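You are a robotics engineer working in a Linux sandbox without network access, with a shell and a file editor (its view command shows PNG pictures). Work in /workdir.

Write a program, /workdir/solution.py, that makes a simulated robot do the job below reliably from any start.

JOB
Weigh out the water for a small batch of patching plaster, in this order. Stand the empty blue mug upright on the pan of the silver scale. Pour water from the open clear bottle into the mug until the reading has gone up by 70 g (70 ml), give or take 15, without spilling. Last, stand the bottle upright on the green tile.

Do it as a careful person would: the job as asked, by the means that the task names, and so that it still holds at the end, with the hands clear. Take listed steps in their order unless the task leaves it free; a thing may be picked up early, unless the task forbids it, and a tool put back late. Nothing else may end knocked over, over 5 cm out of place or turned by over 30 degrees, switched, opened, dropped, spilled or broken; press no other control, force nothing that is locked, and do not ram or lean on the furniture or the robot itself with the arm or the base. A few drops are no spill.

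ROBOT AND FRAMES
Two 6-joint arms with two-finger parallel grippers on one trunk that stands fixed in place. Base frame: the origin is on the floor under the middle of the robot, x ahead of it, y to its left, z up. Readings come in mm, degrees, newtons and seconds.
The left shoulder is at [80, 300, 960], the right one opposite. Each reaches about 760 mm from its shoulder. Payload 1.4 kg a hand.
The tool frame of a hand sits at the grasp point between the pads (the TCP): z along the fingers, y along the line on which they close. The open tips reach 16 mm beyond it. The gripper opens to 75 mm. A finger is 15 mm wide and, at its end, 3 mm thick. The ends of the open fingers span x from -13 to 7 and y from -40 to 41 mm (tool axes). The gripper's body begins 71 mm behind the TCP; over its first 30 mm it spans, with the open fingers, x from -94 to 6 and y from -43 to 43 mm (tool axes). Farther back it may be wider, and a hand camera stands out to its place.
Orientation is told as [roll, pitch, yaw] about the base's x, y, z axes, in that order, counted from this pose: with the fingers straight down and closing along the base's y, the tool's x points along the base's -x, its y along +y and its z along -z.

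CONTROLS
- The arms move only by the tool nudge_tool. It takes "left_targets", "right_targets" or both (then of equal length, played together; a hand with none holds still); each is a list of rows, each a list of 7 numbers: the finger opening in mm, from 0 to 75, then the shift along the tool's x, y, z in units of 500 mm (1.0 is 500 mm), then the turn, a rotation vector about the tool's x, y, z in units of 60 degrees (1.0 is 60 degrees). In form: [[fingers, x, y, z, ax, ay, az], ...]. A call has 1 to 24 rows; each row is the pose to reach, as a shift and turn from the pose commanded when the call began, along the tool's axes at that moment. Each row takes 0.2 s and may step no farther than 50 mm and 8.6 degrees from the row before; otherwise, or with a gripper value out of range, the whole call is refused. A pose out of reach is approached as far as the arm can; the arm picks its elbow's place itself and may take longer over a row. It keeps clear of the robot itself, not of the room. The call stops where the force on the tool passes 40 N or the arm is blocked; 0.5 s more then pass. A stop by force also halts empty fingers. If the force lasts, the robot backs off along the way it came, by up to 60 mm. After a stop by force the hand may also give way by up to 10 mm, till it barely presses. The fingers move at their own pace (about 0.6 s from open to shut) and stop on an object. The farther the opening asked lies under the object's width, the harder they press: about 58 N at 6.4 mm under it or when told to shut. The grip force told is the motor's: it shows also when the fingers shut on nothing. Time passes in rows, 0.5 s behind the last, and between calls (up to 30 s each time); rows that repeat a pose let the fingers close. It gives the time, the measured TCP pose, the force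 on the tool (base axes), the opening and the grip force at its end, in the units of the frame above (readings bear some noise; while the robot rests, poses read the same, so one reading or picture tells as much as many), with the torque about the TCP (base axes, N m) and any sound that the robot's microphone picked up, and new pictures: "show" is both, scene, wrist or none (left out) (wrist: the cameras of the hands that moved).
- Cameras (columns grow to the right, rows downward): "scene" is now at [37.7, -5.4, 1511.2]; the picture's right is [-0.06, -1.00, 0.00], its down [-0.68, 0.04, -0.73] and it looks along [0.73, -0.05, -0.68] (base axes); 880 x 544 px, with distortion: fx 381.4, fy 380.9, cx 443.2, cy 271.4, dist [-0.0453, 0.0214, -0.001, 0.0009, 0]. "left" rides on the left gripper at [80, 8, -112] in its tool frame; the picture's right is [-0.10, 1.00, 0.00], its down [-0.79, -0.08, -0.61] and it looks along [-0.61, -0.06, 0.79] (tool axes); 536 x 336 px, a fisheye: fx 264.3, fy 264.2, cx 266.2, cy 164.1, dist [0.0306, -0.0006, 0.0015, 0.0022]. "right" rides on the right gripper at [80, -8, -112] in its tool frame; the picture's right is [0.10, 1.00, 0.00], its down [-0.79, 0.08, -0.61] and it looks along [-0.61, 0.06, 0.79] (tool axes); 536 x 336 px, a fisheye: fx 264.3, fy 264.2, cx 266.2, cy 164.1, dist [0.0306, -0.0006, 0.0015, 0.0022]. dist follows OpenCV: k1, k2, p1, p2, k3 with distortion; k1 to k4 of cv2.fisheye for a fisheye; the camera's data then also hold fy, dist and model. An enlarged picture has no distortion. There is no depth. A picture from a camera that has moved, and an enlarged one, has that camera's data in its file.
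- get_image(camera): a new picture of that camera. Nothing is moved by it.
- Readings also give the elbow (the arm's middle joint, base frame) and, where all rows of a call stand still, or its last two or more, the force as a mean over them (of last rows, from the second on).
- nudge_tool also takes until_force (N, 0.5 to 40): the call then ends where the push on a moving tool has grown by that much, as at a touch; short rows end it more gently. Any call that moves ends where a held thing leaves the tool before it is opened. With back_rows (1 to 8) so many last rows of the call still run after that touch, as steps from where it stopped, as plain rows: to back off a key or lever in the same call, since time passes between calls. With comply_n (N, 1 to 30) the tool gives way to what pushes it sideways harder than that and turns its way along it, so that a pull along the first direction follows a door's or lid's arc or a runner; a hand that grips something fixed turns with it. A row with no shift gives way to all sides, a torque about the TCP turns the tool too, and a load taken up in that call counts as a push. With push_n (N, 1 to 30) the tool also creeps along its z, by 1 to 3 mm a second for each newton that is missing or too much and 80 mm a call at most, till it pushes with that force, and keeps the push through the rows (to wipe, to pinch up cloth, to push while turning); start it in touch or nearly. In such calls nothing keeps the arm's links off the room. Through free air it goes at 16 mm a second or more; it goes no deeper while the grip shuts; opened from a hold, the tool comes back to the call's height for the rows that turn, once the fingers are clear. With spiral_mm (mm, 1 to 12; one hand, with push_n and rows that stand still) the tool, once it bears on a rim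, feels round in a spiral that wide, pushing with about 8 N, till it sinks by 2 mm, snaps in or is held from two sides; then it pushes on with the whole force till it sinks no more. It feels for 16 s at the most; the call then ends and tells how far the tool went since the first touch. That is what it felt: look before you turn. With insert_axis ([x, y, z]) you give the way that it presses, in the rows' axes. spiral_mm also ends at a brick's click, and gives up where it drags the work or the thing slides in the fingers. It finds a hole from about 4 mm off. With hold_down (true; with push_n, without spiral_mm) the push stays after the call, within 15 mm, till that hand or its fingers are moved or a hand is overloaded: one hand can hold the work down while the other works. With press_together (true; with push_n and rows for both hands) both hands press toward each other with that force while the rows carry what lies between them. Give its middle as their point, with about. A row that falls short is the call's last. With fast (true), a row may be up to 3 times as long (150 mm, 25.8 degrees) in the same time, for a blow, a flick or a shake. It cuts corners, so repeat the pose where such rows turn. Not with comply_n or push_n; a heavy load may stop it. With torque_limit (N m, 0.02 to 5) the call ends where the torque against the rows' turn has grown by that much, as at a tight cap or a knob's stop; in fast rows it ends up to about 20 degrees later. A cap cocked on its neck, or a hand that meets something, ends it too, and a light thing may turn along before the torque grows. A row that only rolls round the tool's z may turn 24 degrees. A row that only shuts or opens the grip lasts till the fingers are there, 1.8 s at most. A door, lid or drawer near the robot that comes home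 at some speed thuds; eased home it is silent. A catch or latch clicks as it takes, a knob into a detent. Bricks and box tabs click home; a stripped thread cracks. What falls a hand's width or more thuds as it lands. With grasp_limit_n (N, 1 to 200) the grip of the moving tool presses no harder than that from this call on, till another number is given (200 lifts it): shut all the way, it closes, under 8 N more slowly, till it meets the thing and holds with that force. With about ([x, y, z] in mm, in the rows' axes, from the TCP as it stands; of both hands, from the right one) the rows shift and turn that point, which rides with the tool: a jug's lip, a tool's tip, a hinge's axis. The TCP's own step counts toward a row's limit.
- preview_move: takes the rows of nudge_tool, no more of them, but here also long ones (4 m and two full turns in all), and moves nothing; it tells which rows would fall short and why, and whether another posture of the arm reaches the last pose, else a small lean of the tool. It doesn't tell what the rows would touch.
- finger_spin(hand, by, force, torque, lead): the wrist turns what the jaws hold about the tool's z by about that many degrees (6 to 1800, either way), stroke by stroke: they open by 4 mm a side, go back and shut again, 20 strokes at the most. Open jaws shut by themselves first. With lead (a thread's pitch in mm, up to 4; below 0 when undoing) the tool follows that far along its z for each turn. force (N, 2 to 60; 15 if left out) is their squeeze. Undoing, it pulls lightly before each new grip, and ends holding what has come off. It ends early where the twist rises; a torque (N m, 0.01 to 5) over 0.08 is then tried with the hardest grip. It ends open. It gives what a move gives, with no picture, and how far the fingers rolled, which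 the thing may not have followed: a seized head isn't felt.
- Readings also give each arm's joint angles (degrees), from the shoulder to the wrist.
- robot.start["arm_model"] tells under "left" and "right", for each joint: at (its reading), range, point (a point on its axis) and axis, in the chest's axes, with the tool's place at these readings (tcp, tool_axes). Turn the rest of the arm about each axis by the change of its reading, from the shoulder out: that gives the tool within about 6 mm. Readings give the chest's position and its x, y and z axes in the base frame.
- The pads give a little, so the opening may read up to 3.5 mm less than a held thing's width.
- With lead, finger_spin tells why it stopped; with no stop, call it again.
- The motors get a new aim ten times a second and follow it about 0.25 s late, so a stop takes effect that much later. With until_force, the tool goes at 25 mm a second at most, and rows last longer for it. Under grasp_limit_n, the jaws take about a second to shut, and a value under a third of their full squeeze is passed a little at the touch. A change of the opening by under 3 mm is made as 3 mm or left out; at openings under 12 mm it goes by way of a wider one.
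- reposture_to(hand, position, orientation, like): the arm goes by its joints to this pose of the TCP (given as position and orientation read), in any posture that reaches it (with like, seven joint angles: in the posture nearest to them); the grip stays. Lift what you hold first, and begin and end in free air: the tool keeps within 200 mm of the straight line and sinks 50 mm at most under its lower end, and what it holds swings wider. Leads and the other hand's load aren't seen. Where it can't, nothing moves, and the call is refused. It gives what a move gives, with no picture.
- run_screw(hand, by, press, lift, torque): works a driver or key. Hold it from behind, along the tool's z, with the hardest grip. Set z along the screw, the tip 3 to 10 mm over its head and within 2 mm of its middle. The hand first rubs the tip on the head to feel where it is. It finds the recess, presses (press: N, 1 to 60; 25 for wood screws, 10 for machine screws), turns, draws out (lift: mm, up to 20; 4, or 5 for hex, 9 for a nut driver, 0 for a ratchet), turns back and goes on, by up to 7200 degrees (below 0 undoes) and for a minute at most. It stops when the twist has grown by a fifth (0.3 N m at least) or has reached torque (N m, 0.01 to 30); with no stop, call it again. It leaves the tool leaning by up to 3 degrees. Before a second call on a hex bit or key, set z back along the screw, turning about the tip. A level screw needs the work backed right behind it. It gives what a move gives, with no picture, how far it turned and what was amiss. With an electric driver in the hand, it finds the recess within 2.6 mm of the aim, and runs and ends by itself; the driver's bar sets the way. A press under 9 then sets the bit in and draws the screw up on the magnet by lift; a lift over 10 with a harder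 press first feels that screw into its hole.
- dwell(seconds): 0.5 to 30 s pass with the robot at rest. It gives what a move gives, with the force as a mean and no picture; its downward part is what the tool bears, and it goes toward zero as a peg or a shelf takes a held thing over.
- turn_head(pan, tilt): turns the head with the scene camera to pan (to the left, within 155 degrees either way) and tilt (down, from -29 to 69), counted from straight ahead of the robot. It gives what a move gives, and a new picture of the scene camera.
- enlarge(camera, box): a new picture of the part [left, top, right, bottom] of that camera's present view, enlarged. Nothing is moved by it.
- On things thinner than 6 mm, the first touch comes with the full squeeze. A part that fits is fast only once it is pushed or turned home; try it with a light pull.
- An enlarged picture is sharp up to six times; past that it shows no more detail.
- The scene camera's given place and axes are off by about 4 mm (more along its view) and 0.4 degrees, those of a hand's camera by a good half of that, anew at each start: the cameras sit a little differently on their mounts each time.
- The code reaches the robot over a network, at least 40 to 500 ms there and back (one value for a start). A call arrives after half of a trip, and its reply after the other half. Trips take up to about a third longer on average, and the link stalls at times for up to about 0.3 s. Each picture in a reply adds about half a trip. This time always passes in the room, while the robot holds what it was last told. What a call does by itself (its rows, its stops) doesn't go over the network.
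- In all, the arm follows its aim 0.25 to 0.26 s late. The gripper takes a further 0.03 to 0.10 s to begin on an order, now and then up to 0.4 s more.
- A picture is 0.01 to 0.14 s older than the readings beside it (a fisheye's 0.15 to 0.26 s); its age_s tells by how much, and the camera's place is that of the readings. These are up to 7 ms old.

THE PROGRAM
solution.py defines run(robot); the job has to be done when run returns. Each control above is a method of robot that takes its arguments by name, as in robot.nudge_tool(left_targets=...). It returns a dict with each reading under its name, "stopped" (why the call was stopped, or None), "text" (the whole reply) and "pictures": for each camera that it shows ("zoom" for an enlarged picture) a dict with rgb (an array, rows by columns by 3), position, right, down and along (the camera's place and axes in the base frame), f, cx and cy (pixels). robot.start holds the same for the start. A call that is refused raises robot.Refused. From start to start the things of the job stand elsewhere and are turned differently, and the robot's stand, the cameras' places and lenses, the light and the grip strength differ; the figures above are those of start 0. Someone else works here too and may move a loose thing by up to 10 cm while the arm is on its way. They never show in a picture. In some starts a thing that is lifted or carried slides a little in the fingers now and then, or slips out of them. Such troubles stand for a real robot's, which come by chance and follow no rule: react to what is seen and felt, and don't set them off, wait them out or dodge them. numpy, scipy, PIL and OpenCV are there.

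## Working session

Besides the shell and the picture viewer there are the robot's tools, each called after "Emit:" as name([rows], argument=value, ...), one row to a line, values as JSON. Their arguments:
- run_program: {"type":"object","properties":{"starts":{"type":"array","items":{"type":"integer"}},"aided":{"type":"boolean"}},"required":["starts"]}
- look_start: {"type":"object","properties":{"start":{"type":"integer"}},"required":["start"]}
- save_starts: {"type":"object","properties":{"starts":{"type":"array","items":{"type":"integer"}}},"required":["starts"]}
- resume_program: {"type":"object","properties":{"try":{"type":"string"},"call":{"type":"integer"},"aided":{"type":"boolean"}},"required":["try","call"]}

Start 0 reads:
time_s: 0.0
left_position: [302.6, 298.6, 891.1]
left_orientation: [-0.1, 0.6, -0.4]
left_contact_force: [0.0, -0.5, -0.8]
left_moment: [-0.03, -0.01, -0.02]
left_width: 75.0
left_grip_force: 0.0
left_joint angles: [0.3, 7.4, 0.0, 117.4, 55.8, 89.9, -0.2]
left_elbow: [114.0, 300.0, 1222.1]
right_position: [307.0, -302.0, 884.4]
right_orientation: [-0.2, -0.3, 0.0]
right_contact_force: [0.6, 0.5, 0.1]
right_moment: [-0.02, -0.01, 0.0]
right_width: 75.0
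right_grip_force: 0.1
right_joint angles: [-0.3, 7.9, 0.0, 118.3, 53.5, 90.2, -0.3]
right_elbow: [115.8, -299.8, 1221.0]
chest position: [-0.1, -0.0, 959.9]
chest axes: [[1.0, 0.0, 0.0], [0.0, 1.0, 0.0], [0.0, 0.0, 1.0]]
head pan, tilt: [-3.7, 42.9]
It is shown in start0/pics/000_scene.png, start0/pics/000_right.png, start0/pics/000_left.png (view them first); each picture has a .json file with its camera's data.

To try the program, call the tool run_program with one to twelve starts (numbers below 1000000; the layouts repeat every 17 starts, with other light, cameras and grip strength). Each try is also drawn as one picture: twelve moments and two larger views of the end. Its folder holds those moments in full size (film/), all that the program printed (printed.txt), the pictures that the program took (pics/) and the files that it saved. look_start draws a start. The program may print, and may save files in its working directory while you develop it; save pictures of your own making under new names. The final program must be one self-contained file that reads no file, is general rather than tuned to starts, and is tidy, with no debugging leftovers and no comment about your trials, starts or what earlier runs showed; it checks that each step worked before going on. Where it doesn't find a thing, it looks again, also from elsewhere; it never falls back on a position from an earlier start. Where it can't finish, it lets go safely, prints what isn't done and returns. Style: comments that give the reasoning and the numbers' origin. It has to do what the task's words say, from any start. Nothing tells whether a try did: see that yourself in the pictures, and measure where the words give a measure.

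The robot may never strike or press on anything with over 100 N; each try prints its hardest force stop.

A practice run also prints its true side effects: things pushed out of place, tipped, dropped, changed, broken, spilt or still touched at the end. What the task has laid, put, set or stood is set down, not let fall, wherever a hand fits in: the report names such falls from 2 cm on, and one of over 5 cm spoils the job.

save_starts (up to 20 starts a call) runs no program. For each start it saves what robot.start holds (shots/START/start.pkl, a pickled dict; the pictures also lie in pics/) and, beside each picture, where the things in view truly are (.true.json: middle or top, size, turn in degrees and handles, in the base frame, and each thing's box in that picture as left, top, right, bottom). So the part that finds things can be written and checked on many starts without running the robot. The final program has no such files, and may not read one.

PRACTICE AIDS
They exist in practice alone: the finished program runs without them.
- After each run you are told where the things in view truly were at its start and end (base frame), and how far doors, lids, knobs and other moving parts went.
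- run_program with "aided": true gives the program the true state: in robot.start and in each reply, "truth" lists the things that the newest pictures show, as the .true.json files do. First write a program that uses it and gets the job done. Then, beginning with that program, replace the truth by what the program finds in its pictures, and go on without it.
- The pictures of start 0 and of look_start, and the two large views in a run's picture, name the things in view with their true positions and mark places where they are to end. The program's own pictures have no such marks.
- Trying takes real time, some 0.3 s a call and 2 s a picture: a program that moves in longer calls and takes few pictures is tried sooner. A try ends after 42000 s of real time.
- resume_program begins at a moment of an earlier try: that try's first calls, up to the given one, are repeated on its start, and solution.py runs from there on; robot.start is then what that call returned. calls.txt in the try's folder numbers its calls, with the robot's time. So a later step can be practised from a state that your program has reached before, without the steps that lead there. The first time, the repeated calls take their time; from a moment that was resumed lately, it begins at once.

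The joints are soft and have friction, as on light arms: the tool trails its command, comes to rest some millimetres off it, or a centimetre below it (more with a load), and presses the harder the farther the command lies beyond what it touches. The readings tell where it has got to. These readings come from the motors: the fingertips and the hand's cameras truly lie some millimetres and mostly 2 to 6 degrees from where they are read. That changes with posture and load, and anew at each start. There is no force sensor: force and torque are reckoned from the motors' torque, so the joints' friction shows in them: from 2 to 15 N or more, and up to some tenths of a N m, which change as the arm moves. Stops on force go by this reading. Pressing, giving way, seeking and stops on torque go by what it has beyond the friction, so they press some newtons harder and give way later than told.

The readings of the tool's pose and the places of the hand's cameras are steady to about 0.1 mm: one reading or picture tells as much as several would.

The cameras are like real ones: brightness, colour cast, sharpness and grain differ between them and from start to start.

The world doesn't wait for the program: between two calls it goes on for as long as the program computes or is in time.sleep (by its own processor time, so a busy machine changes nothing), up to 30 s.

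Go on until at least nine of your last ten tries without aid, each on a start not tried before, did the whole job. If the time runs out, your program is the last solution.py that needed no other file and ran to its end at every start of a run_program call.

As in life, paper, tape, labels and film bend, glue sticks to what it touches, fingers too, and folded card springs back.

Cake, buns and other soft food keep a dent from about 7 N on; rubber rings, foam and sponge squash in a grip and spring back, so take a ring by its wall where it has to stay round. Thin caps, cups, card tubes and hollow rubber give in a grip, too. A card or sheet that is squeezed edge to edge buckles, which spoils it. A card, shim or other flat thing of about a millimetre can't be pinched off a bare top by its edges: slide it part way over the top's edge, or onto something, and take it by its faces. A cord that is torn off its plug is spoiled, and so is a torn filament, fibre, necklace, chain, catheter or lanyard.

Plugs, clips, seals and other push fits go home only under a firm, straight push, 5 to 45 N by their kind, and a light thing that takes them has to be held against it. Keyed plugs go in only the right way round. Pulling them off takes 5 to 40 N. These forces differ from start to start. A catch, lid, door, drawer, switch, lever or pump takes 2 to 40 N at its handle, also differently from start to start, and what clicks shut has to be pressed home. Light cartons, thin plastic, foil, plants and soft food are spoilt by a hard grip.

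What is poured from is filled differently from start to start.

```bash
cd /workdir; ls -laR . | head -60; cat start0/pics/*.json; nproc; free -g; python3 -c "import cv2, scipy, numpy; print(cv2.__version__, scipy.__version__, numpy.__version__)"; pip list 2>/dev/null
```

```text
.:
total 16
drwxr-xr-x  4 agent agent 4096 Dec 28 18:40 .
drwxr-xr-x 22 root  root  4096 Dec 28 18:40 ..
drwxr-xr-x  2 agent agent 4096 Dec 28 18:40 pics
drwxr-xr-x  3 agent agent 4096 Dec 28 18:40 start0

./pics:
total 8
drwxr-xr-x 2 agent agent 4096 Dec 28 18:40 .
drwxr-xr-x 4 agent agent 4096 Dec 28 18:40 ..

./start0:
total 12
drwxr-xr-x 3 agent agent 4096 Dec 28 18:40 .
drwxr-xr-x 4 agent agent 4096 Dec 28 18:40 ..
drwxr-xr-x 2 agent agent 4096 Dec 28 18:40 pics

./start0/pics:
total 1180
drwxr-xr-x 2 agent agent   4096 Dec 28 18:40 .
drwxr-xr-x 3 agent agent   4096 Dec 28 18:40 ..
-rw-r--r-- 1 agent agent    274 Jan  1  1970 000_left.json
-rw-r--r-- 1 agent agent 224774 Jan  1  1970 000_left.png
-rw-r--r-- 1 agent agent    270 Jan  1  1970 000_right.json
-rw-r--r-- 1 agent agent 262485 Jan  1  1970 000_right.png
-rw-r--r-- 1 agent agent    272 Jan  1  1970 000_scene.json
-rw-r--r-- 1 agent agent 692352 Jan  1  1970 000_scene.png
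{"position": [224.9, 307.7, 1003.8], "right": [0.1048, 0.9945, -0.0037], "down": [0.7931, -0.0812, 0.6036], "along": [0.6001, -0.0661, -0.7973], "f": 264.3, "cx": 266.2, "cy": 164.1, "fy": 264.2, "dist": [0.0306, -0.0006, 0.0015, 0.0022], "model": "fisheye", "age_s": 0.215}{"position": [226.8, -308.7, 996.6], "right": [-0.098, 0.9952, -0.0045], "down": [0.7841, 0.08, 0.6155], "along": [0.6129, 0.0567, -0.7881], "f": 264.3, "cx": 266.2, "cy": 164.1, "fy": 264.2, "dist": [0.0306, -0.0006, 0.0015, 0.0022], "model": "fisheye", "age_s": 0.196}{"position": [37.7, -5.4, 1511.2], "right": [-0.0639, -0.998, 0.0], "down": [-0.6789, 0.0435, -0.7329], "along": [0.7314, -0.0468, -0.6803], "f": 381.4, "cx": 443.2, "cy": 271.4, "fy": 380.9, "dist": [-0.0453, 0.0214, -0.001, 0.0009, 0], "model": "radial", "age_s": 0.036}2
               total        used        free      shared  buff/cache   available
Mem:               3           0           3           0           0           3
Swap:              0           0           0
4.12.0 1.16.1 2.3.5
```

View /workdir/start0/pics/000_scene.png

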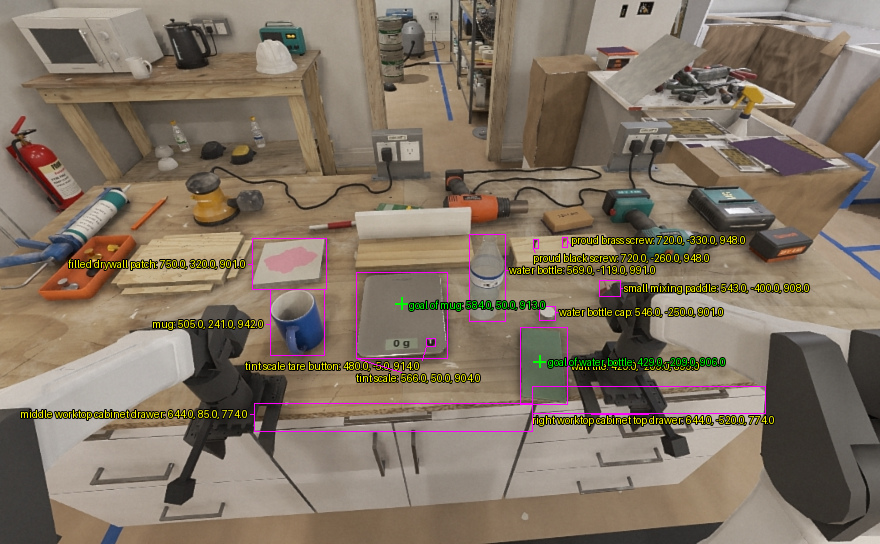

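View /workdir/start0/pics/000_right.png

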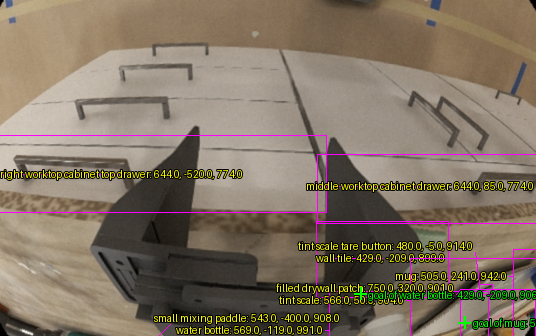

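View /workdir/start0/pics/000_left.png

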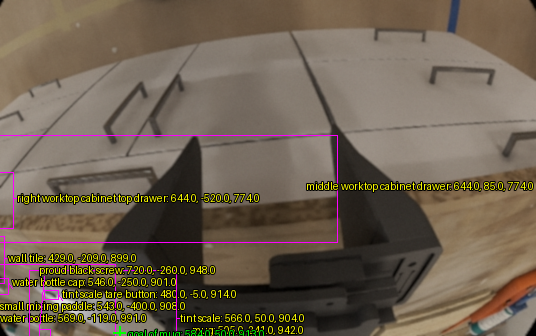

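Emit:
save_starts(starts=[0,1,2,3,4,5,6,7,8,9,10,11,12,13,14,15,16])

```text
shots/0: start.pkl, pics/000_scene.true.json, pics/000_right.true.json, pics/000_left.true.json
shots/1: start.pkl, pics/000_scene.true.json, pics/000_right.true.json, pics/000_left.true.json
shots/2: start.pkl, pics/000_scene.true.json, pics/000_right.true.json, pics/000_left.true.json
shots/3: start.pkl, pics/000_scene.true.json, pics/000_right.true.json, pics/000_left.true.json
shots/4: start.pkl, pics/000_scene.true.json, pics/000_right.true.json, pics/000_left.true.json
shots/5: start.pkl, pics/000_scene.true.json, pics/000_right.true.json, pics/000_left.true.json
shots/6: start.pkl, pics/000_scene.true.json, pics/000_right.true.json, pics/000_left.true.json
shots/7: start.pkl, pics/000_scene.true.json, pics/000_right.true.json, pics/000_left.true.json
shots/8: start.pkl, pics/000_scene.true.json, pics/000_right.true.json, pics/000_left.true.json
shots/9: start.pkl, pics/000_scene.true.json, pics/000_right.true.json, pics/000_left.true.json
shots/10: start.pkl, pics/000_scene.true.json, pics/000_right.true.json, pics/000_left.true.json
shots/11: start.pkl, pics/000_scene.true.json, pics/000_right.true.json, pics/000_left.true.json
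shots/12: start.pkl, pics/000_scene.true.json, pics/000_right.true.json, pics/000_left.true.json
shots/13: start.pkl, pics/000_scene.true.json, pics/000_right.true.json, pics/000_left.true.json
shots/14: start.pkl, pics/000_scene.true.json, pics/000_right.true.json, pics/000_left.true.json
shots/15: start.pkl, pics/000_scene.true.json, pics/000_right.true.json, pics/000_left.true.json
shots/16: start.pkl, pics/000_scene.true.json, pics/000_right.true.json, pics/000_left.true.json
```

```bash
cd /workdir; ls shots/0 shots/0/pics; cat shots/0/pics/000_scene.true.json; python3 -c "
import pickle
d=pickle.load(open('shots/0/start.pkl','rb'))
for k,v in d.items():
    if k=='pictures':
        for c,p in v.items(): print(c,{a:(b if a!='rgb' else b.shape) for a,b in p.items()})
    else: print(k,':',v)
"
```

```text
shots/0:
pics
start.pkl

shots/0/pics:
000_left.json
000_left.png
000_left.true.json
000_right.json
000_right.png
000_right.true.json
000_scene.json
000_scene.png
000_scene.true.json
{"time_s": 0.0, "things": [{"name": "mug", "centre": [505.0, 241.0, 942.0], "size": [116.0, 78.0, 95.0], "yaw": -175.0, "tilt": 0, "foot_top_z": [895.0, 990.0], "handles": [[452.0, 237.0, 950.0]], "box": [270, 289, 324, 355]}, {"name": "tint scale pan", "top": [584.0, 50.0, 913.0], "size": [146.0, 140.0], "yaw": -90.0}, {"name": "water bottle", "centre": [569.0, -119.0, 991.0], "size": [64.0, 64.0, 192.0], "yaw": 155.0, "tilt": 0, "foot_top_z": [895.0, 1087.0], "box": [469, 234, 505, 321]}, {"name": "wall tile", "centre": [429.0, -209.0, 899.0], "size": [152.0, 76.0, 8.0], "yaw": -12.0, "tilt": 0, "foot_top_z": [895.0, 903.0], "box": [520, 327, 567, 404]}, {"name": "water bottle cap", "centre": [546.0, -250.0, 901.0], "size": [31.0, 31.0, 12.0], "yaw": -90.0, "tilt": 0, "foot_top_z":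 [895.0, 907.0], "box": [539, 306, 555, 320]}, {"name": "small mixing paddle", "centre": [543.0, -400.0, 908.0], "size": [35.0, 115.0, 35.0], "yaw": -90.0, "tilt": 9, "foot_top_z": [881.0, 934.0], "box": [599, 280, 620, 296]}, {"name": "tint scale tare button", "centre": [480.0, -5.0, 914.0], "handles": [[480.0, -5.0, 916.0]], "moves": "slides", "axis": [0.0, 0.0, -1.0], "now": -0.0, "shut_open": [0.0, 2.0], "box": [426, 338, 435, 346]}, {"name": "tint scale", "centre": [566.0, 50.0, 904.0], "size": [170.0, 220.0, 18.0], "yaw": -90.0, "tilt": 0, "foot_top_z": [895.0, 913.0], "box": [356, 272, 447, 358]}, {"name": "right worktop cabinet top drawer", "centre": [644.0, -520.0, 774.0], "handles": [[388.0, -520.0, 795.0]], "moves": "slides", "axis": [-1.0, 0.0, 0.0], "now": 0.0, "shut_open": [0.0, 439.0], "box": [532, 386, 765, 413]}, {"name": "proud brass screw", "centre": [720.0, -330.0, 948.0], "moves": "slides", "axis": [0.0, 0.0, -1.0], "now": 0.0, "shut_open": [0.0, 21.0], "box": [562, 237, 567, 247]}, {"name": "middle worktop cabinet drawer", "centre": [644.0, 85.0, 774.0], "handles": [[388.0, 85.0, 795.0]], "moves": "slides", "axis": [-1.0, 0.0, 0.0], "now": 0.0, "shut_open": [0.0, 439.0], "box": [254, 403, 532, 431]}, {"name": "proud black screw", "centre": [720.0, -260.0, 948.0], "moves": "slides", "axis": [0.0, 0.0, -1.0], "now": 0.0, "shut_open": [0.0, 21.0], "box": [533, 239, 538, 248]}, {"name": "filled drywall patch", "centre": [750.0, 320.0, 901.0], "size": [150.0, 150.0, 13.0], "yaw": -86.0, "tilt": 0, "foot_top_z": [895.0, 908.0], "box": [252, 238, 326, 289]}]}stopped : None
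text : time_s: 0.0
left_position: [302.6, 298.6, 891.1]
left_orientation: [-0.1, 0.6, -0.4]
left_contact_force: [0.0, -0.5, -0.8]
left_moment: [-0.03, -0.01, -0.02]
left_width: 75.0
left_grip_force: 0.0
left_joint angles: [0.3, 7.4, 0.0, 117.4, 55.8, 89.9, -0.2]
left_elbow: [114.0, 300.0, 1222.1]
right_position: [307.0, -302.0, 884.4]
right_orientation: [-0.2, -0.3, 0.0]
right_contact_force: [0.6, 0.5, 0.1]
right_moment: [-0.02, -0.01, 0.0]
right_width: 75.0
right_grip_force: 0.1
right_joint angles: [-0.3, 7.9, 0.0, 118.3, 53.5, 90.2, -0.3]
right_elbow: [115.8, -299.8, 1221.0]
chest position: [-0.1, -0.0, 959.9]
chest axes: [[1.0, 0.0, 0.0], [0.0, 1.0, 0.0], [0.0, 0.0, 1.0]]
head pan, tilt: [-3.7, 42.9]
time_s : 0.0
left_position : [302.6, 298.6, 891.1]
left_orientation : [-0.1, 0.6, -0.4]
left_contact_force : [0.0, -0.5, -0.8]
left_moment : [-0.03, -0.01, -0.02]
left_width : 75.0
left_grip_force : 0.0
left_joint angles : [0.3, 7.4, 0.0, 117.4, 55.8, 89.9, -0.2]
left_elbow : [114.0, 300.0, 1222.1]
right_position : [307.0, -302.0, 884.4]
right_orientation : [-0.2, -0.3, 0.0]
right_contact_force : [0.6, 0.5, 0.1]
right_moment : [-0.02, -0.01, 0.0]
right_width : 75.0
right_grip_force : 0.1
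right_joint angles : [-0.3, 7.9, 0.0, 118.3, 53.5, 90.2, -0.3]
right_elbow : [115.8, -299.8, 1221.0]
chest position : [-0.1, -0.0, 959.9]
chest axes : [[1.0, 0.0, 0.0], [0.0, 1.0, 0.0], [0.0, 0.0, 1.0]]
head pan, tilt : [-3.7, 42.9]
scene {'position': array([  37.7,   -5.4, 1511.2]), 'right': array([-0.0639, -0.998 ,  0.    ]), 'down': array([-0.6789,  0.0435, -0.7329]), 'along': array([ 0.7314, -0.0468, -0.6803]), 'f': 381.4, 'cx': 443.2, 'cy': 271.4, 'fy': 380.9, 'dist': array([-0.0453,  0.0214, -0.001 ,  0.0009,  0.    ]), 'model': 'radial', 'age_s': 0.036, 'rgb': (544, 880, 3)}
right {'position': array([ 226.8, -308.7,  996.6]), 'right': array([-0.098 ,  0.9952, -0.0045]), 'down': array([0.7841, 0.08  , 0.6155]), 'along': array([ 0.6129,  0.0567, -0.7881]), 'f': 264.3, 'cx': 266.2, 'cy': 164.1, 'fy': 264.2, 'dist': array([ 0.0306, -0.0006,  0.0015,  0.0022]), 'model': 'fisheye', 'age_s': 0.196, 'rgb': (336, 536, 3)}
left {'position': array([ 224.9,  307.7, 1003.8]), 'right': array([ 0.1048,  0.9945, -0.0037]), 'down': array([ 0.7931, -0.0812,  0.6036]), 'along': array([ 0.6001, -0.0661, -0.7973]), 'f': 264.3, 'cx': 266.2, 'cy': 164.1, 'fy': 264.2, 'dist': array([ 0.0306, -0.0006,  0.0015,  0.0022]), 'model': 'fisheye', 'age_s': 0.215, 'rgb': (336, 536, 3)}
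arm_model : {'left': {'at': [0.25, 7.38, 0.0, 117.4, 55.81, 89.9, -0.19], 'range': [[-148.0, 173.0], [-88.0, 118.0], [0.0, 0.0], [2.0, 175.0], [-88.0, 88.0], [2.0, 178.0], [-118.0, 118.0]], 'point': [[60.0, 300.0, -40.9], [80.0, 299.9, 0.0], [80.0, 299.9, 0.0], [113.9, 299.7, 261.8], [349.4, 298.7, 171.3], [388.1, 298.6, 96.9], [348.2, 298.7, 62.0]], 'axis': [[0.0, 0.0, -1.0], [0.0044, 1.0, 0.0], [0.0, 0.0, 0.0], [0.0044, 1.0, 0.0], [0.0044, 1.0, 0.0], [0.9999, -0.0044, -0.0104], [0.0104, 0.0017, 0.9999]], 'slides': [False, False, False, False, False, False, False], 'tcp': [302.9, 298.8, -68.5], 'tool_axes': [[-0.9999, 0.0077, 0.0104], [0.0077, 1.0, -0.0018], [-0.0104, -0.0017, -0.9999]]}, 'right': {'at': [-0.27, 7.93, 0.0, 118.3, 53.47, 90.2, -0.27], 'range': [[-148.0, 173.0], [-88.0, 118.0], [0.0, 0.0], [2.0, 175.0], [-88.0, 88.0], [2.0, 178.0], [-118.0, 118.0]], 'point': [[60.0, -300.0, -40.9], [80.0, -300.1, 0.0], [80.0, -300.1, 0.0], [116.4, -300.2, 261.5], [349.5, -301.3, 165.1], [389.4, -301.6, 91.3], [350.1, -301.5, 55.8]], 'axis': [[0.0, 0.0, 1.0], [0.0047, 1.0, 0.0], [0.0, 0.0, 0.0], [0.0047, 1.0, 0.0], [0.0047, 1.0, 0.0], [-1.0, 0.0047, -0.0053], [0.0053, -0.0035, -1.0]], 'slides': [False, False, False, False, False, False, False], 'tcp': [306.8, -302.0, -75.5], 'tool_axes': [[-1.0, 0.0, -0.0053], [0.0, 1.0, -0.0035], [0.0053, -0.0035, -1.0]]}}
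```

```bash
cd /workdir; cat > tab.py <<'E'
import json,pickle,sys,glob
for s in map(int,sys.argv[1:]):
    t=json.load(open(f'shots/{s}/pics/000_scene.true.json'))
    d=pickle.load(open(f'shots/{s}/start.pkl','rb'))
    print('---',s,d['chest position'],d['head pan, tilt'],d['left_position'],d['right_position'],d['pictures']['scene']['position'],d['pictures']['scene']['f'])
    for th in t['things']:
        if th['name'] in('mug','tint scale pan','water bottle','wall tile','water bottle cap','tint scale') :
            print('  ',{k:v for k,v in th.items() if k not in('box','tilt')})
    print('   others', [(th['name'],th.get('centre')) for th in t['things'] if th['name'] not in('mug','tint scale pan','water bottle','wall tile','water bottle cap','tint scale') and 'drawer' not in th['name']])
E
python3 tab.py $(seq 0 16)
```

```text
--- 0 [-0.1, -0.0, 959.9] [-3.7, 42.9] [302.6, 298.6, 891.1] [307.0, -302.0, 884.4] [  37.7   -5.4 1511.2] 381.4
   {'name': 'mug', 'centre': [505.0, 241.0, 942.0], 'size': [116.0, 78.0, 95.0], 'yaw': -175.0, 'foot_top_z': [895.0, 990.0], 'handles': [[452.0, 237.0, 950.0]]}
   {'name': 'tint scale pan', 'top': [584.0, 50.0, 913.0], 'size': [146.0, 140.0], 'yaw': -90.0}
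   {'name': 'water bottle', 'centre': [569.0, -119.0, 991.0], 'size': [64.0, 64.0, 192.0], 'yaw': 155.0, 'foot_top_z': [895.0, 1087.0]}
   {'name': 'wall tile', 'centre': [429.0, -209.0, 899.0], 'size': [152.0, 76.0, 8.0], 'yaw': -12.0, 'foot_top_z': [895.0, 903.0]}
   {'name': 'water bottle cap', 'centre': [546.0, -250.0, 901.0], 'size': [31.0, 31.0, 12.0], 'yaw': -90.0, 'foot_top_z': [895.0, 907.0]}
   {'name': 'tint scale', 'centre': [566.0, 50.0, 904.0], 'size': [170.0, 220.0, 18.0], 'yaw': -90.0, 'foot_top_z': [895.0, 913.0]}
   others [('small mixing paddle', [543.0, -400.0, 908.0]), ('tint scale tare button', [480.0, -5.0, 914.0]), ('proud brass screw', [720.0, -330.0, 948.0]), ('proud black screw', [720.0, -260.0, 948.0]), ('filled drywall patch', [750.0, 320.0, 901.0])]
--- 1 [0.1, -0.2, 960.1] [-12.9, 50.6] [393.6, 299.3, 890.9] [396.7, -302.2, 884.1] [  29.3  -17.3 1500.4] 434.3
   {'name': 'mug', 'centre': [540.0, 207.0, 942.0], 'size': [116.0, 78.0, 95.0], 'yaw': 155.0, 'foot_top_z': [895.0, 990.0], 'handles': [[491.0, 229.0, 950.0]]}
   {'name': 'tint scale pan', 'top': [638.0, 0.0, 913.0], 'size': [146.0, 140.0], 'yaw': -90.0}
   {'name': 'water bottle', 'centre': [675.0, -290.0, 991.0], 'size': [64.0, 64.0, 192.0], 'yaw': 28.0, 'foot_top_z': [895.0, 1087.0]}
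   {'name': 'wall tile', 'centre': [499.0, -287.0, 899.0], 'size': [152.0, 76.0, 8.0], 'yaw': -98.0, 'foot_top_z': [895.0, 903.0]}
   {'name': 'water bottle cap', 'centre': [600.0, -300.0, 901.0], 'size': [31.0, 31.0, 12.0], 'yaw': -90.0, 'foot_top_z': [895.0, 907.0]}
   {'name': 'tint scale', 'centre': [620.0, 0.0, 904.0], 'size': [170.0, 220.0, 18.0], 'yaw': -90.0, 'foot_top_z': [895.0, 913.0]}
   others [('small mixing paddle', [597.0, -450.0, 908.0]), ('tint scale tare button', [534.0, -55.0, 914.0]), ('proud black screw', [820.0, -360.0, 948.0]), ('proud brass screw', [820.0, -430.0, 948.0])]
--- 2 [-0.1, -0.2, 959.9] [0.9, 39.3] [396.8, 297.5, 885.0] [397.1, -302.8, 884.4] [4.0400e+01 1.4000e+00 1.5166e+03] 461.2
   {'name': 'mug', 'centre': [533.0, 178.0, 942.0], 'size': [116.0, 78.0, 95.0], 'yaw': 24.0, 'foot_top_z': [895.0, 990.0], 'handles': [[582.0, 200.0, 950.0]]}
   {'name': 'tint scale pan', 'top': [638.0, -85.0, 913.0], 'size': [146.0, 140.0], 'yaw': -90.0}
   {'name': 'water bottle', 'centre': [688.0, -240.0, 991.0], 'size': [64.0, 64.0, 192.0], 'yaw': 3.0, 'foot_top_z': [895.0, 1087.0]}
   {'name': 'wall tile', 'centre': [579.0, -264.0, 899.0], 'size': [152.0, 76.0, 8.0], 'yaw': -83.0, 'foot_top_z': [895.0, 903.0]}
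   {'name': 'tint scale', 'centre': [620.0, -85.0, 904.0], 'size': [170.0, 220.0, 18.0], 'yaw': -90.0, 'foot_top_z': [895.0, 913.0]}
   others [('tint scale tare button', [534.0, -140.0, 914.0]), ('small mixing paddle', [597.0, -535.0, 908.0])]
--- 3 [-0.0, -0.0, 959.9] [14.9, 46.0] [235.3, 460.9, 1034.1] [305.5, -300.3, 884.3] [  32.7   20.9 1506.7] 356.9
   {'name': 'mug', 'centre': [403.0, 272.0, 942.0], 'size': [116.0, 78.0, 95.0], 'yaw': 115.0, 'foot_top_z': [895.0, 990.0], 'handles': [[381.0, 321.0, 950.0]]}
   {'name': 'tint scale pan', 'top': [538.0, 47.0, 913.0], 'size': [146.0, 140.0], 'yaw': -90.0}
   {'name': 'water bottle', 'centre': [529.0, -112.0, 991.0], 'size': [64.0, 64.0, 192.0], 'yaw': 70.0, 'foot_top_z': [895.0, 1087.0]}
   {'name': 'wall tile', 'centre': [408.0, -150.0, 899.0], 'size': [152.0, 76.0, 8.0], 'yaw': 68.0, 'foot_top_z': [895.0, 903.0]}
   {'name': 'water bottle cap', 'centre': [500.0, -253.0, 901.0], 'size': [31.0, 31.0, 12.0], 'yaw': -90.0, 'foot_top_z': [895.0, 907.0]}
   {'name': 'tint scale', 'centre': [520.0, 47.0, 904.0], 'size': [170.0, 220.0, 18.0], 'yaw': -90.0, 'foot_top_z': [895.0, 913.0]}
   others [('small mixing paddle', [497.0, -403.0, 908.0]), ('tint scale tare button', [434.0, -8.0, 914.0]), ('proud black screw', [720.0, -310.0, 948.0]), ('proud brass screw', [720.0, -380.0, 948.0])]
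--- 4 [0.1, -0.2, 960.0] [-11.2, 45.6] [393.4, 302.2, 890.7] [395.1, -302.5, 884.1] [  34.2  -15.8 1507.3] 385.1
   {'name': 'mug', 'centre': [556.0, 229.0, 942.0], 'size': [116.0, 78.0, 95.0], 'yaw': 87.0, 'foot_top_z': [895.0, 990.0], 'handles': [[558.0, 282.0, 950.0]]}
   {'name': 'tint scale pan', 'top': [638.0, 14.0, 913.0], 'size': [146.0, 140.0], 'yaw': -90.0}
   {'name': 'water bottle', 'centre': [699.0, -151.0, 991.0], 'size': [64.0, 64.0, 192.0], 'yaw': 20.0, 'foot_top_z': [895.0, 1087.0]}
   {'name': 'wall tile', 'centre': [520.0, -176.0, 899.0], 'size': [152.0, 76.0, 8.0], 'yaw': -90.0, 'foot_top_z': [895.0, 903.0]}
   {'name': 'water bottle cap', 'centre': [600.0, -286.0, 901.0], 'size': [31.0, 31.0, 12.0], 'yaw': -90.0, 'foot_top_z': [895.0, 907.0]}
   {'name': 'tint scale', 'centre': [620.0, 14.0, 904.0], 'size': [170.0, 220.0, 18.0], 'yaw': -90.0, 'foot_top_z': [895.0, 913.0]}
   others [('small mixing paddle', [597.0, -436.0, 908.0]), ('tint scale tare button', [534.0, -41.0, 914.0])]
--- 5 [0.0, -0.2, 960.0] [8.2, 42.9] [306.6, 301.8, 883.9] [306.1, -299.5, 884.4] [  37.1   11.9 1511.2] 362.9
   {'name': 'mug', 'centre': [552.0, 299.0, 942.0], 'size': [116.0, 78.0, 95.0], 'yaw': 65.0, 'foot_top_z': [895.0, 990.0], 'handles': [[575.0, 348.0, 950.0]]}
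   {'name': 'tint scale pan', 'top': [573.0, 0.0, 913.0], 'size': [146.0, 140.0], 'yaw': -90.0}
   {'name': 'water bottle', 'centre': [579.0, -221.0, 991.0], 'size': [64.0, 64.0, 192.0], 'yaw': 93.0, 'foot_top_z': [895.0, 1087.0]}
   {'name': 'wall tile', 'centre': [423.0, -209.0, 899.0], 'size': [152.0, 76.0, 8.0], 'yaw': -96.0, 'foot_top_z': [895.0, 903.0]}
   {'name': 'water bottle cap', 'centre': [535.0, -300.0, 901.0], 'size': [31.0, 31.0, 12.0], 'yaw': -90.0, 'foot_top_z': [895.0, 907.0]}
   {'name': 'tint scale', 'centre': [555.0, 0.0, 904.0], 'size': [170.0, 220.0, 18.0], 'yaw': -90.0, 'foot_top_z': [895.0, 913.0]}
   others [('small mixing paddle', [532.0, -450.0, 908.0]), ('tint scale tare button', [469.0, -55.0, 914.0]), ('proud black screw', [720.0, -310.0, 948.0]), ('proud brass screw', [720.0, -380.0, 948.0]), ('filled drywall patch', [750.0, 270.0, 901.0])]
--- 6 [-0.0, 0.1, 959.9] [2.6, 57.8] [306.5, 300.4, 885.1] [307.3, -302.5, 884.7] [  23.8    3.2 1491.2] 381.2
   {'name': 'mug', 'centre': [576.0, 235.0, 942.0], 'size': [116.0, 78.0, 95.0], 'yaw': 153.0, 'foot_top_z': [895.0, 990.0], 'handles': [[528.0, 259.0, 950.0]]}
   {'name': 'tint scale pan', 'top': [585.0, 0.0, 913.0], 'size': [146.0, 140.0], 'yaw': -90.0}
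   {'name': 'water bottle', 'centre': [556.0, -137.0, 991.0], 'size': [64.0, 64.0, 192.0], 'yaw': 168.0, 'foot_top_z': [895.0, 1087.0]}
   {'name': 'wall tile', 'centre': [432.0, -297.0, 899.0], 'size': [152.0, 76.0, 8.0], 'yaw': -178.0, 'foot_top_z': [895.0, 903.0]}
   {'name': 'water bottle cap', 'centre': [547.0, -300.0, 901.0], 'size': [31.0, 31.0, 12.0], 'yaw': -90.0, 'foot_top_z': [895.0, 907.0]}
   {'name': 'tint scale', 'centre': [567.0, 0.0, 904.0], 'size': [170.0, 220.0, 18.0], 'yaw': -90.0, 'foot_top_z': [895.0, 913.0]}
   others [('small mixing paddle', [544.0, -450.0, 908.0]), ('tint scale tare button', [481.0, -55.0, 914.0]), ('proud black screw', [720.0, -310.0, 948.0]), ('proud brass screw', [720.0, -380.0, 948.0]), ('filled drywall patch', [750.0, 270.0, 901.0])]
--- 7 [0.0, -0.2, 960.1] [4.6, 45.9] [304.9, 297.7, 884.9] [307.1, -302.4, 884.7] [  35.2    6.5 1506.8] 358.7
   {'name': 'mug', 'centre': [586.0, 342.0, 942.0], 'size': [116.0, 78.0, 95.0], 'yaw': -21.0, 'foot_top_z': [895.0, 990.0], 'handles': [[636.0, 323.0, 950.0]]}
   {'name': 'tint scale pan', 'top': [576.0, 50.0, 913.0], 'size': [146.0, 140.0], 'yaw': -90.0}
   {'name': 'water bottle', 'centre': [629.0, -121.0, 991.0], 'size': [64.0, 64.0, 192.0], 'yaw': -110.0, 'foot_top_z': [895.0, 1087.0]}
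   {'name': 'wall tile', 'centre': [414.0, -209.0, 899.0], 'size': [152.0, 76.0, 8.0], 'yaw': 83.0, 'foot_top_z': [895.0, 903.0]}
   {'name': 'water bottle cap', 'centre': [538.0, -250.0, 901.0], 'size': [31.0, 31.0, 12.0], 'yaw': -90.0, 'foot_top_z': [895.0, 907.0]}
   {'name': 'tint scale', 'centre': [558.0, 50.0, 904.0], 'size': [170.0, 220.0, 18.0], 'yaw': -90.0, 'foot_top_z': [895.0, 913.0]}
   others [('small mixing paddle', [535.0, -400.0, 908.0]), ('tint scale tare button', [472.0, -5.0, 914.0]), ('proud brass screw', [720.0, -330.0, 948.0]), ('proud black screw', [720.0, -260.0, 948.0]), ('filled drywall patch', [750.0, 320.0, 901.0])]
--- 8 [0.2, -0.1, 960.0] [-2.8, 49.9] [303.0, 302.4, 1032.8] [236.9, -463.0, 1034.5] [  31.8   -3.8 1501.3] 424.8
   {'name': 'mug', 'centre': [443.0, 170.0, 942.0], 'size': [116.0, 78.0, 95.0], 'yaw': -141.0, 'foot_top_z': [895.0, 990.0], 'handles': [[402.0, 136.0, 950.0]]}
   {'name': 'tint scale pan', 'top': [544.0, 0.0, 913.0], 'size': [146.0, 140.0], 'yaw': -90.0}
   {'name': 'water bottle', 'centre': [576.0, -259.0, 991.0], 'size': [64.0, 64.0, 192.0], 'yaw': 174.0, 'foot_top_z': [895.0, 1087.0]}
   {'name': 'wall tile', 'centre': [418.0, -147.0, 899.0], 'size': [152.0, 76.0, 8.0], 'yaw': -176.0, 'foot_top_z': [895.0, 903.0]}
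   {'name': 'water bottle cap', 'centre': [506.0, -300.0, 901.0], 'size': [31.0, 31.0, 12.0], 'yaw': -90.0, 'foot_top_z': [895.0, 907.0]}
   {'name': 'tint scale', 'centre': [526.0, 0.0, 904.0], 'size': [170.0, 220.0, 18.0], 'yaw': -90.0, 'foot_top_z': [895.0, 913.0]}
   others [('small mixing paddle', [503.0, -450.0, 908.0]), ('tint scale tare button', [440.0, -55.0, 914.0]), ('filled drywall patch', [700.0, 270.0, 901.0]), ('cordless drill direction switch', [634.0, -627.0, 927.0]), ('proud brass screw', [670.0, -380.0, 948.0])]
--- 9 [-0.1, 0.0, 959.9] [8.2, 44.9] [306.3, 301.1, 885.1] [398.1, -300.4, 884.5] [  35.4   11.8 1508.3] 456.9
   {'name': 'mug', 'centre': [545.0, 260.0, 942.0], 'size': [116.0, 78.0, 95.0], 'yaw': -173.0, 'foot_top_z': [895.0, 990.0], 'handles': [[492.0, 254.0, 950.0]]}
   {'name': 'tint scale pan', 'top': [638.0, 112.0, 913.0], 'size': [146.0, 140.0], 'yaw': -90.0}
   {'name': 'water bottle', 'centre': [724.0, -185.0, 991.0], 'size': [64.0, 64.0, 192.0], 'yaw': 88.0, 'foot_top_z': [895.0, 1087.0]}
   {'name': 'wall tile', 'centre': [529.0, -53.0, 899.0], 'size': [152.0, 76.0, 8.0], 'yaw': 170.0, 'foot_top_z': [895.0, 903.0]}
   {'name': 'water bottle cap', 'centre': [600.0, -188.0, 901.0], 'size': [31.0, 31.0, 12.0], 'yaw': -90.0, 'foot_top_z': [895.0, 907.0]}
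   {'name': 'tint scale', 'centre': [620.0, 112.0, 904.0], 'size': [170.0, 220.0, 18.0], 'yaw': -90.0, 'foot_top_z': [895.0, 913.0]}
   others [('small mixing paddle', [597.0, -338.0, 908.0]), ('tint scale tare button', [534.0, 57.0, 914.0]), ('proud brass screw', [820.0, -330.0, 948.0]), ('proud black screw', [820.0, -260.0, 948.0])]
--- 10 [-0.1, 0.1, 959.8] [4.5, 46.1] [307.5, 302.1, 885.1] [305.7, -302.4, 884.4] [  35.     6.3 1506.6] 378.2
   {'name': 'mug', 'centre': [564.0, 266.0, 942.0], 'size': [116.0, 78.0, 95.0], 'yaw': -83.0, 'foot_top_z': [895.0, 990.0], 'handles': [[571.0, 213.0, 950.0]]}
   {'name': 'tint scale pan', 'top': [538.0, 0.0, 913.0], 'size': [146.0, 140.0], 'yaw': -90.0}
   {'name': 'water bottle', 'centre': [504.0, -151.0, 991.0], 'size': [64.0, 64.0, 192.0], 'yaw': -141.0, 'foot_top_z': [895.0, 1087.0]}
   {'name': 'wall tile', 'centre': [401.0, -257.0, 899.0], 'size': [152.0, 76.0, 8.0], 'yaw': 87.0, 'foot_top_z': [895.0, 903.0]}
   {'name': 'water bottle cap', 'centre': [500.0, -300.0, 901.0], 'size': [31.0, 31.0, 12.0], 'yaw': -90.0, 'foot_top_z': [895.0, 907.0]}
   {'name': 'tint scale', 'centre': [520.0, 0.0, 904.0], 'size': [170.0, 220.0, 18.0], 'yaw': -90.0, 'foot_top_z': [895.0, 913.0]}
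   others [('small mixing paddle', [497.0, -450.0, 908.0]), ('tint scale tare button', [434.0, -55.0, 914.0]), ('proud black screw', [720.0, -360.0, 948.0]), ('proud brass screw', [720.0, -430.0, 948.0])]
--- 11 [-0.0, 0.1, 959.9] [17.2, 44.2] [393.8, 302.7, 893.2] [398.5, -297.8, 884.4] [  33.1   24.5 1509.3] 389.4
   {'name': 'mug', 'centre': [577.0, 213.0, 942.0], 'size': [116.0, 78.0, 95.0], 'yaw': -21.0, 'foot_top_z': [895.0, 990.0], 'handles': [[627.0, 194.0, 950.0]]}
   {'name': 'tint scale pan', 'top': [667.0, 50.0, 913.0], 'size': [146.0, 140.0], 'yaw': -90.0}
   {'name': 'water bottle', 'centre': [718.0, -226.0, 991.0], 'size': [64.0, 64.0, 192.0], 'yaw': 132.0, 'foot_top_z': [895.0, 1087.0]}
   {'name': 'wall tile', 'centre': [513.0, -147.0, 899.0], 'size': [152.0, 76.0, 8.0], 'yaw': 90.0, 'foot_top_z': [895.0, 903.0]}
   {'name': 'water bottle cap', 'centre': [629.0, -250.0, 901.0], 'size': [31.0, 31.0, 12.0], 'yaw': -90.0, 'foot_top_z': [895.0, 907.0]}
   {'name': 'tint scale', 'centre': [649.0, 50.0, 904.0], 'size': [170.0, 220.0, 18.0], 'yaw': -90.0, 'foot_top_z': [895.0, 913.0]}
   others [('small mixing paddle', [626.0, -400.0, 908.0]), ('tint scale tare button', [563.0, -5.0, 914.0]), ('proud brass screw', [820.0, -330.0, 948.0]), ('proud black screw', [820.0, -260.0, 948.0])]
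--- 12 [-0.0, 0.1, 960.1] [6.1, 44.4] [262.5, 589.1, 887.4] [307.5, -300.3, 884.5] [  36.3    8.8 1509.1] 436.8
   {'name': 'mug', 'centre': [491.0, 394.0, 942.0], 'size': [116.0, 78.0, 95.0], 'yaw': 137.0, 'foot_top_z': [895.0, 990.0], 'handles': [[451.0, 430.0, 950.0]]}
   {'name': 'tint scale pan', 'top': [538.0, 102.0, 913.0], 'size': [146.0, 140.0], 'yaw': -90.0}
   {'name': 'water bottle', 'centre': [563.0, -40.0, 991.0], 'size': [64.0, 64.0, 192.0], 'yaw': 162.0, 'foot_top_z': [895.0, 1087.0]}
   {'name': 'wall tile', 'centre': [432.0, -169.0, 899.0], 'size': [152.0, 76.0, 8.0], 'yaw': -90.0, 'foot_top_z': [895.0, 903.0]}
   {'name': 'water bottle cap', 'centre': [500.0, -198.0, 901.0], 'size': [31.0, 31.0, 12.0], 'yaw': -90.0, 'foot_top_z': [895.0, 907.0]}
   others [('small mixing paddle', [497.0, -348.0, 908.0]), ('tint scale tare button', [434.0, 47.0, 914.0]), ('proud brass screw', [720.0, -330.0, 948.0]), ('proud black screw', [720.0, -260.0, 948.0])]
--- 13 [-0.0, 0.1, 960.1] [-0.2, 54.9] [306.2, 300.5, 885.3] [306.6, -302.2, 884.7] [ 2.7000e+01 -3.0000e-01  1.4948e+03] 346.3
   {'name': 'mug', 'centre': [567.0, 166.0, 942.0], 'size': [116.0, 78.0, 95.0], 'yaw': 100.0, 'foot_top_z': [895.0, 990.0], 'handles': [[558.0, 218.0, 950.0]]}
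   {'name': 'tint scale pan', 'top': [590.0, 0.0, 913.0], 'size': [146.0, 140.0], 'yaw': -90.0}
   {'name': 'water bottle', 'centre': [604.0, -210.0, 991.0], 'size': [64.0, 64.0, 192.0], 'yaw': -14.0, 'foot_top_z': [895.0, 1087.0]}
   {'name': 'wall tile', 'centre': [458.0, -199.0, 899.0], 'size': [152.0, 76.0, 8.0], 'yaw': -19.0, 'foot_top_z': [895.0, 903.0]}
   {'name': 'water bottle cap', 'centre': [552.0, -300.0, 901.0], 'size': [31.0, 31.0, 12.0], 'yaw': -90.0, 'foot_top_z': [895.0, 907.0]}
   {'name': 'tint scale', 'centre': [572.0, 0.0, 904.0], 'size': [170.0, 220.0, 18.0], 'yaw': -90.0, 'foot_top_z': [895.0, 913.0]}
   others [('small mixing paddle', [549.0, -450.0, 908.0]), ('tint scale tare button', [486.0, -55.0, 914.0]), ('proud black screw', [720.0, -310.0, 948.0]), ('proud brass screw', [720.0, -380.0, 948.0]), ('sunk screw', [720.0, -450.0, 929.0]), ('filled drywall patch', [750.0, 270.0, 901.0])]
--- 14 [0.1, 0.1, 959.9] [1.6, 51.8] [307.6, 301.3, 1033.4] [236.9, -463.4, 1034.8] [  30.1    2.1 1498.9] 452.5
   {'name': 'mug', 'centre': [476.0, 274.0, 942.0], 'size': [116.0, 78.0, 95.0], 'yaw': -104.0, 'foot_top_z': [895.0, 990.0], 'handles': [[462.0, 222.0, 950.0]]}
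   {'name': 'tint scale pan', 'top': [488.0, 6.0, 913.0], 'size': [146.0, 140.0], 'yaw': -90.0}
   {'name': 'water bottle', 'centre': [496.0, -135.0, 991.0], 'size': [64.0, 64.0, 192.0], 'yaw': -99.0, 'foot_top_z': [895.0, 1087.0]}
   {'name': 'wall tile', 'centre': [348.0, -215.0, 899.0], 'size': [152.0, 76.0, 8.0], 'yaw': 102.0, 'foot_top_z': [895.0, 903.0]}
   {'name': 'water bottle cap', 'centre': [450.0, -294.0, 901.0], 'size': [31.0, 31.0, 12.0], 'yaw': -90.0, 'foot_top_z': [895.0, 907.0]}
   {'name': 'tint scale', 'centre': [470.0, 6.0, 904.0], 'size': [170.0, 220.0, 18.0], 'yaw': -90.0, 'foot_top_z': [895.0, 913.0]}
   others [('small mixing paddle', [447.0, -444.0, 908.0]), ('tint scale tare button', [384.0, -49.0, 914.0]), ('filled drywall patch', [700.0, 320.0, 901.0]), ('cordless drill direction switch', [634.0, -577.0, 927.0])]
--- 15 [0.1, -0.2, 960.1] [-4.7, 47.1] [306.5, 302.3, 885.3] [397.6, -303.0, 884.3] [  34.2   -6.6 1505.3] 409.0
   {'name': 'mug', 'centre': [543.0, 261.0, 942.0], 'size': [116.0, 78.0, 95.0], 'yaw': 58.0, 'foot_top_z': [895.0, 990.0], 'handles': [[571.0, 307.0, 950.0]]}
   {'name': 'tint scale pan', 'top': [667.0, 50.0, 913.0], 'size': [146.0, 140.0], 'yaw': -90.0}
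   {'name': 'water bottle', 'centre': [711.0, -116.0, 991.0], 'size': [64.0, 64.0, 192.0], 'yaw': -90.0, 'foot_top_z': [895.0, 1087.0]}
   {'name': 'wall tile', 'centre': [551.0, -195.0, 899.0], 'size': [152.0, 76.0, 8.0], 'yaw': 87.0, 'foot_top_z': [895.0, 903.0]}
   {'name': 'water bottle cap', 'centre': [629.0, -250.0, 901.0], 'size': [31.0, 31.0, 12.0], 'yaw': -90.0, 'foot_top_z': [895.0, 907.0]}
   {'name': 'tint scale', 'centre': [649.0, 50.0, 904.0], 'size': [170.0, 220.0, 18.0], 'yaw': -90.0, 'foot_top_z': [895.0, 913.0]}
   others [('small mixing paddle', [626.0, -400.0, 908.0]), ('tint scale tare button', [563.0, -5.0, 914.0]), ('proud brass screw', [820.0, -330.0, 948.0]), ('proud black screw', [820.0, -260.0, 948.0])]
--- 16 [-0.0, -0.2, 960.0] [9.7, 42.4] [306.1, 300.1, 884.2] [309.3, -299.7, 885.0] [  37.    14.2 1512. ] 401.0
   {'name': 'mug', 'centre': [524.0, 227.0, 942.0], 'size': [116.0, 78.0, 95.0], 'yaw': 90.0, 'foot_top_z': [895.0, 990.0], 'handles': [[524.0, 281.0, 950.0]]}
   {'name': 'tint scale pan', 'top': [593.0, 50.0, 913.0], 'size': [146.0, 140.0], 'yaw': -90.0}
   {'name': 'water bottle', 'centre': [572.0, -116.0, 991.0], 'size': [64.0, 64.0, 192.0], 'yaw': 3.0, 'foot_top_z': [895.0, 1087.0]}
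   {'name': 'wall tile', 'centre': [420.0, -186.0, 899.0], 'size': [152.0, 76.0, 8.0], 'yaw': 121.0, 'foot_top_z': [895.0, 903.0]}
   {'name': 'water bottle cap', 'centre': [555.0, -250.0, 901.0], 'size': [31.0, 31.0, 12.0], 'yaw': -90.0, 'foot_top_z': [895.0, 907.0]}
   {'name': 'tint scale', 'centre': [575.0, 50.0, 904.0], 'size': [170.0, 220.0, 18.0], 'yaw': -90.0, 'foot_top_z': [895.0, 913.0]}
   others [('small mixing paddle', [552.0, -400.0, 908.0]), ('tint scale tare button', [489.0, -5.0, 914.0]), ('proud brass screw', [720.0, -330.0, 948.0]), ('proud black screw', [720.0, -260.0, 948.0]), ('filled drywall patch', [750.0, 320.0, 901.0])]
```

```bash
cd /workdir; mkdir -p tmp; python3 -c "
import pickle,numpy as np,cv2
ims=[pickle.load(open(f'shots/{s}/start.pkl','rb'))['pictures']['scene']['rgb'] for s in range(17)]
for k in range(3):
    sub=ims[k*6:k*6+6]
    while len(sub)<6: sub.append(sub[0]*0)
    m=np.vstack([np.hstack(sub[i:i+2]) for i in (0,2,4)])
    cv2.imwrite(f'tmp/m{k}.png',m[...,::-1])
"
```

```text
(no output)
```

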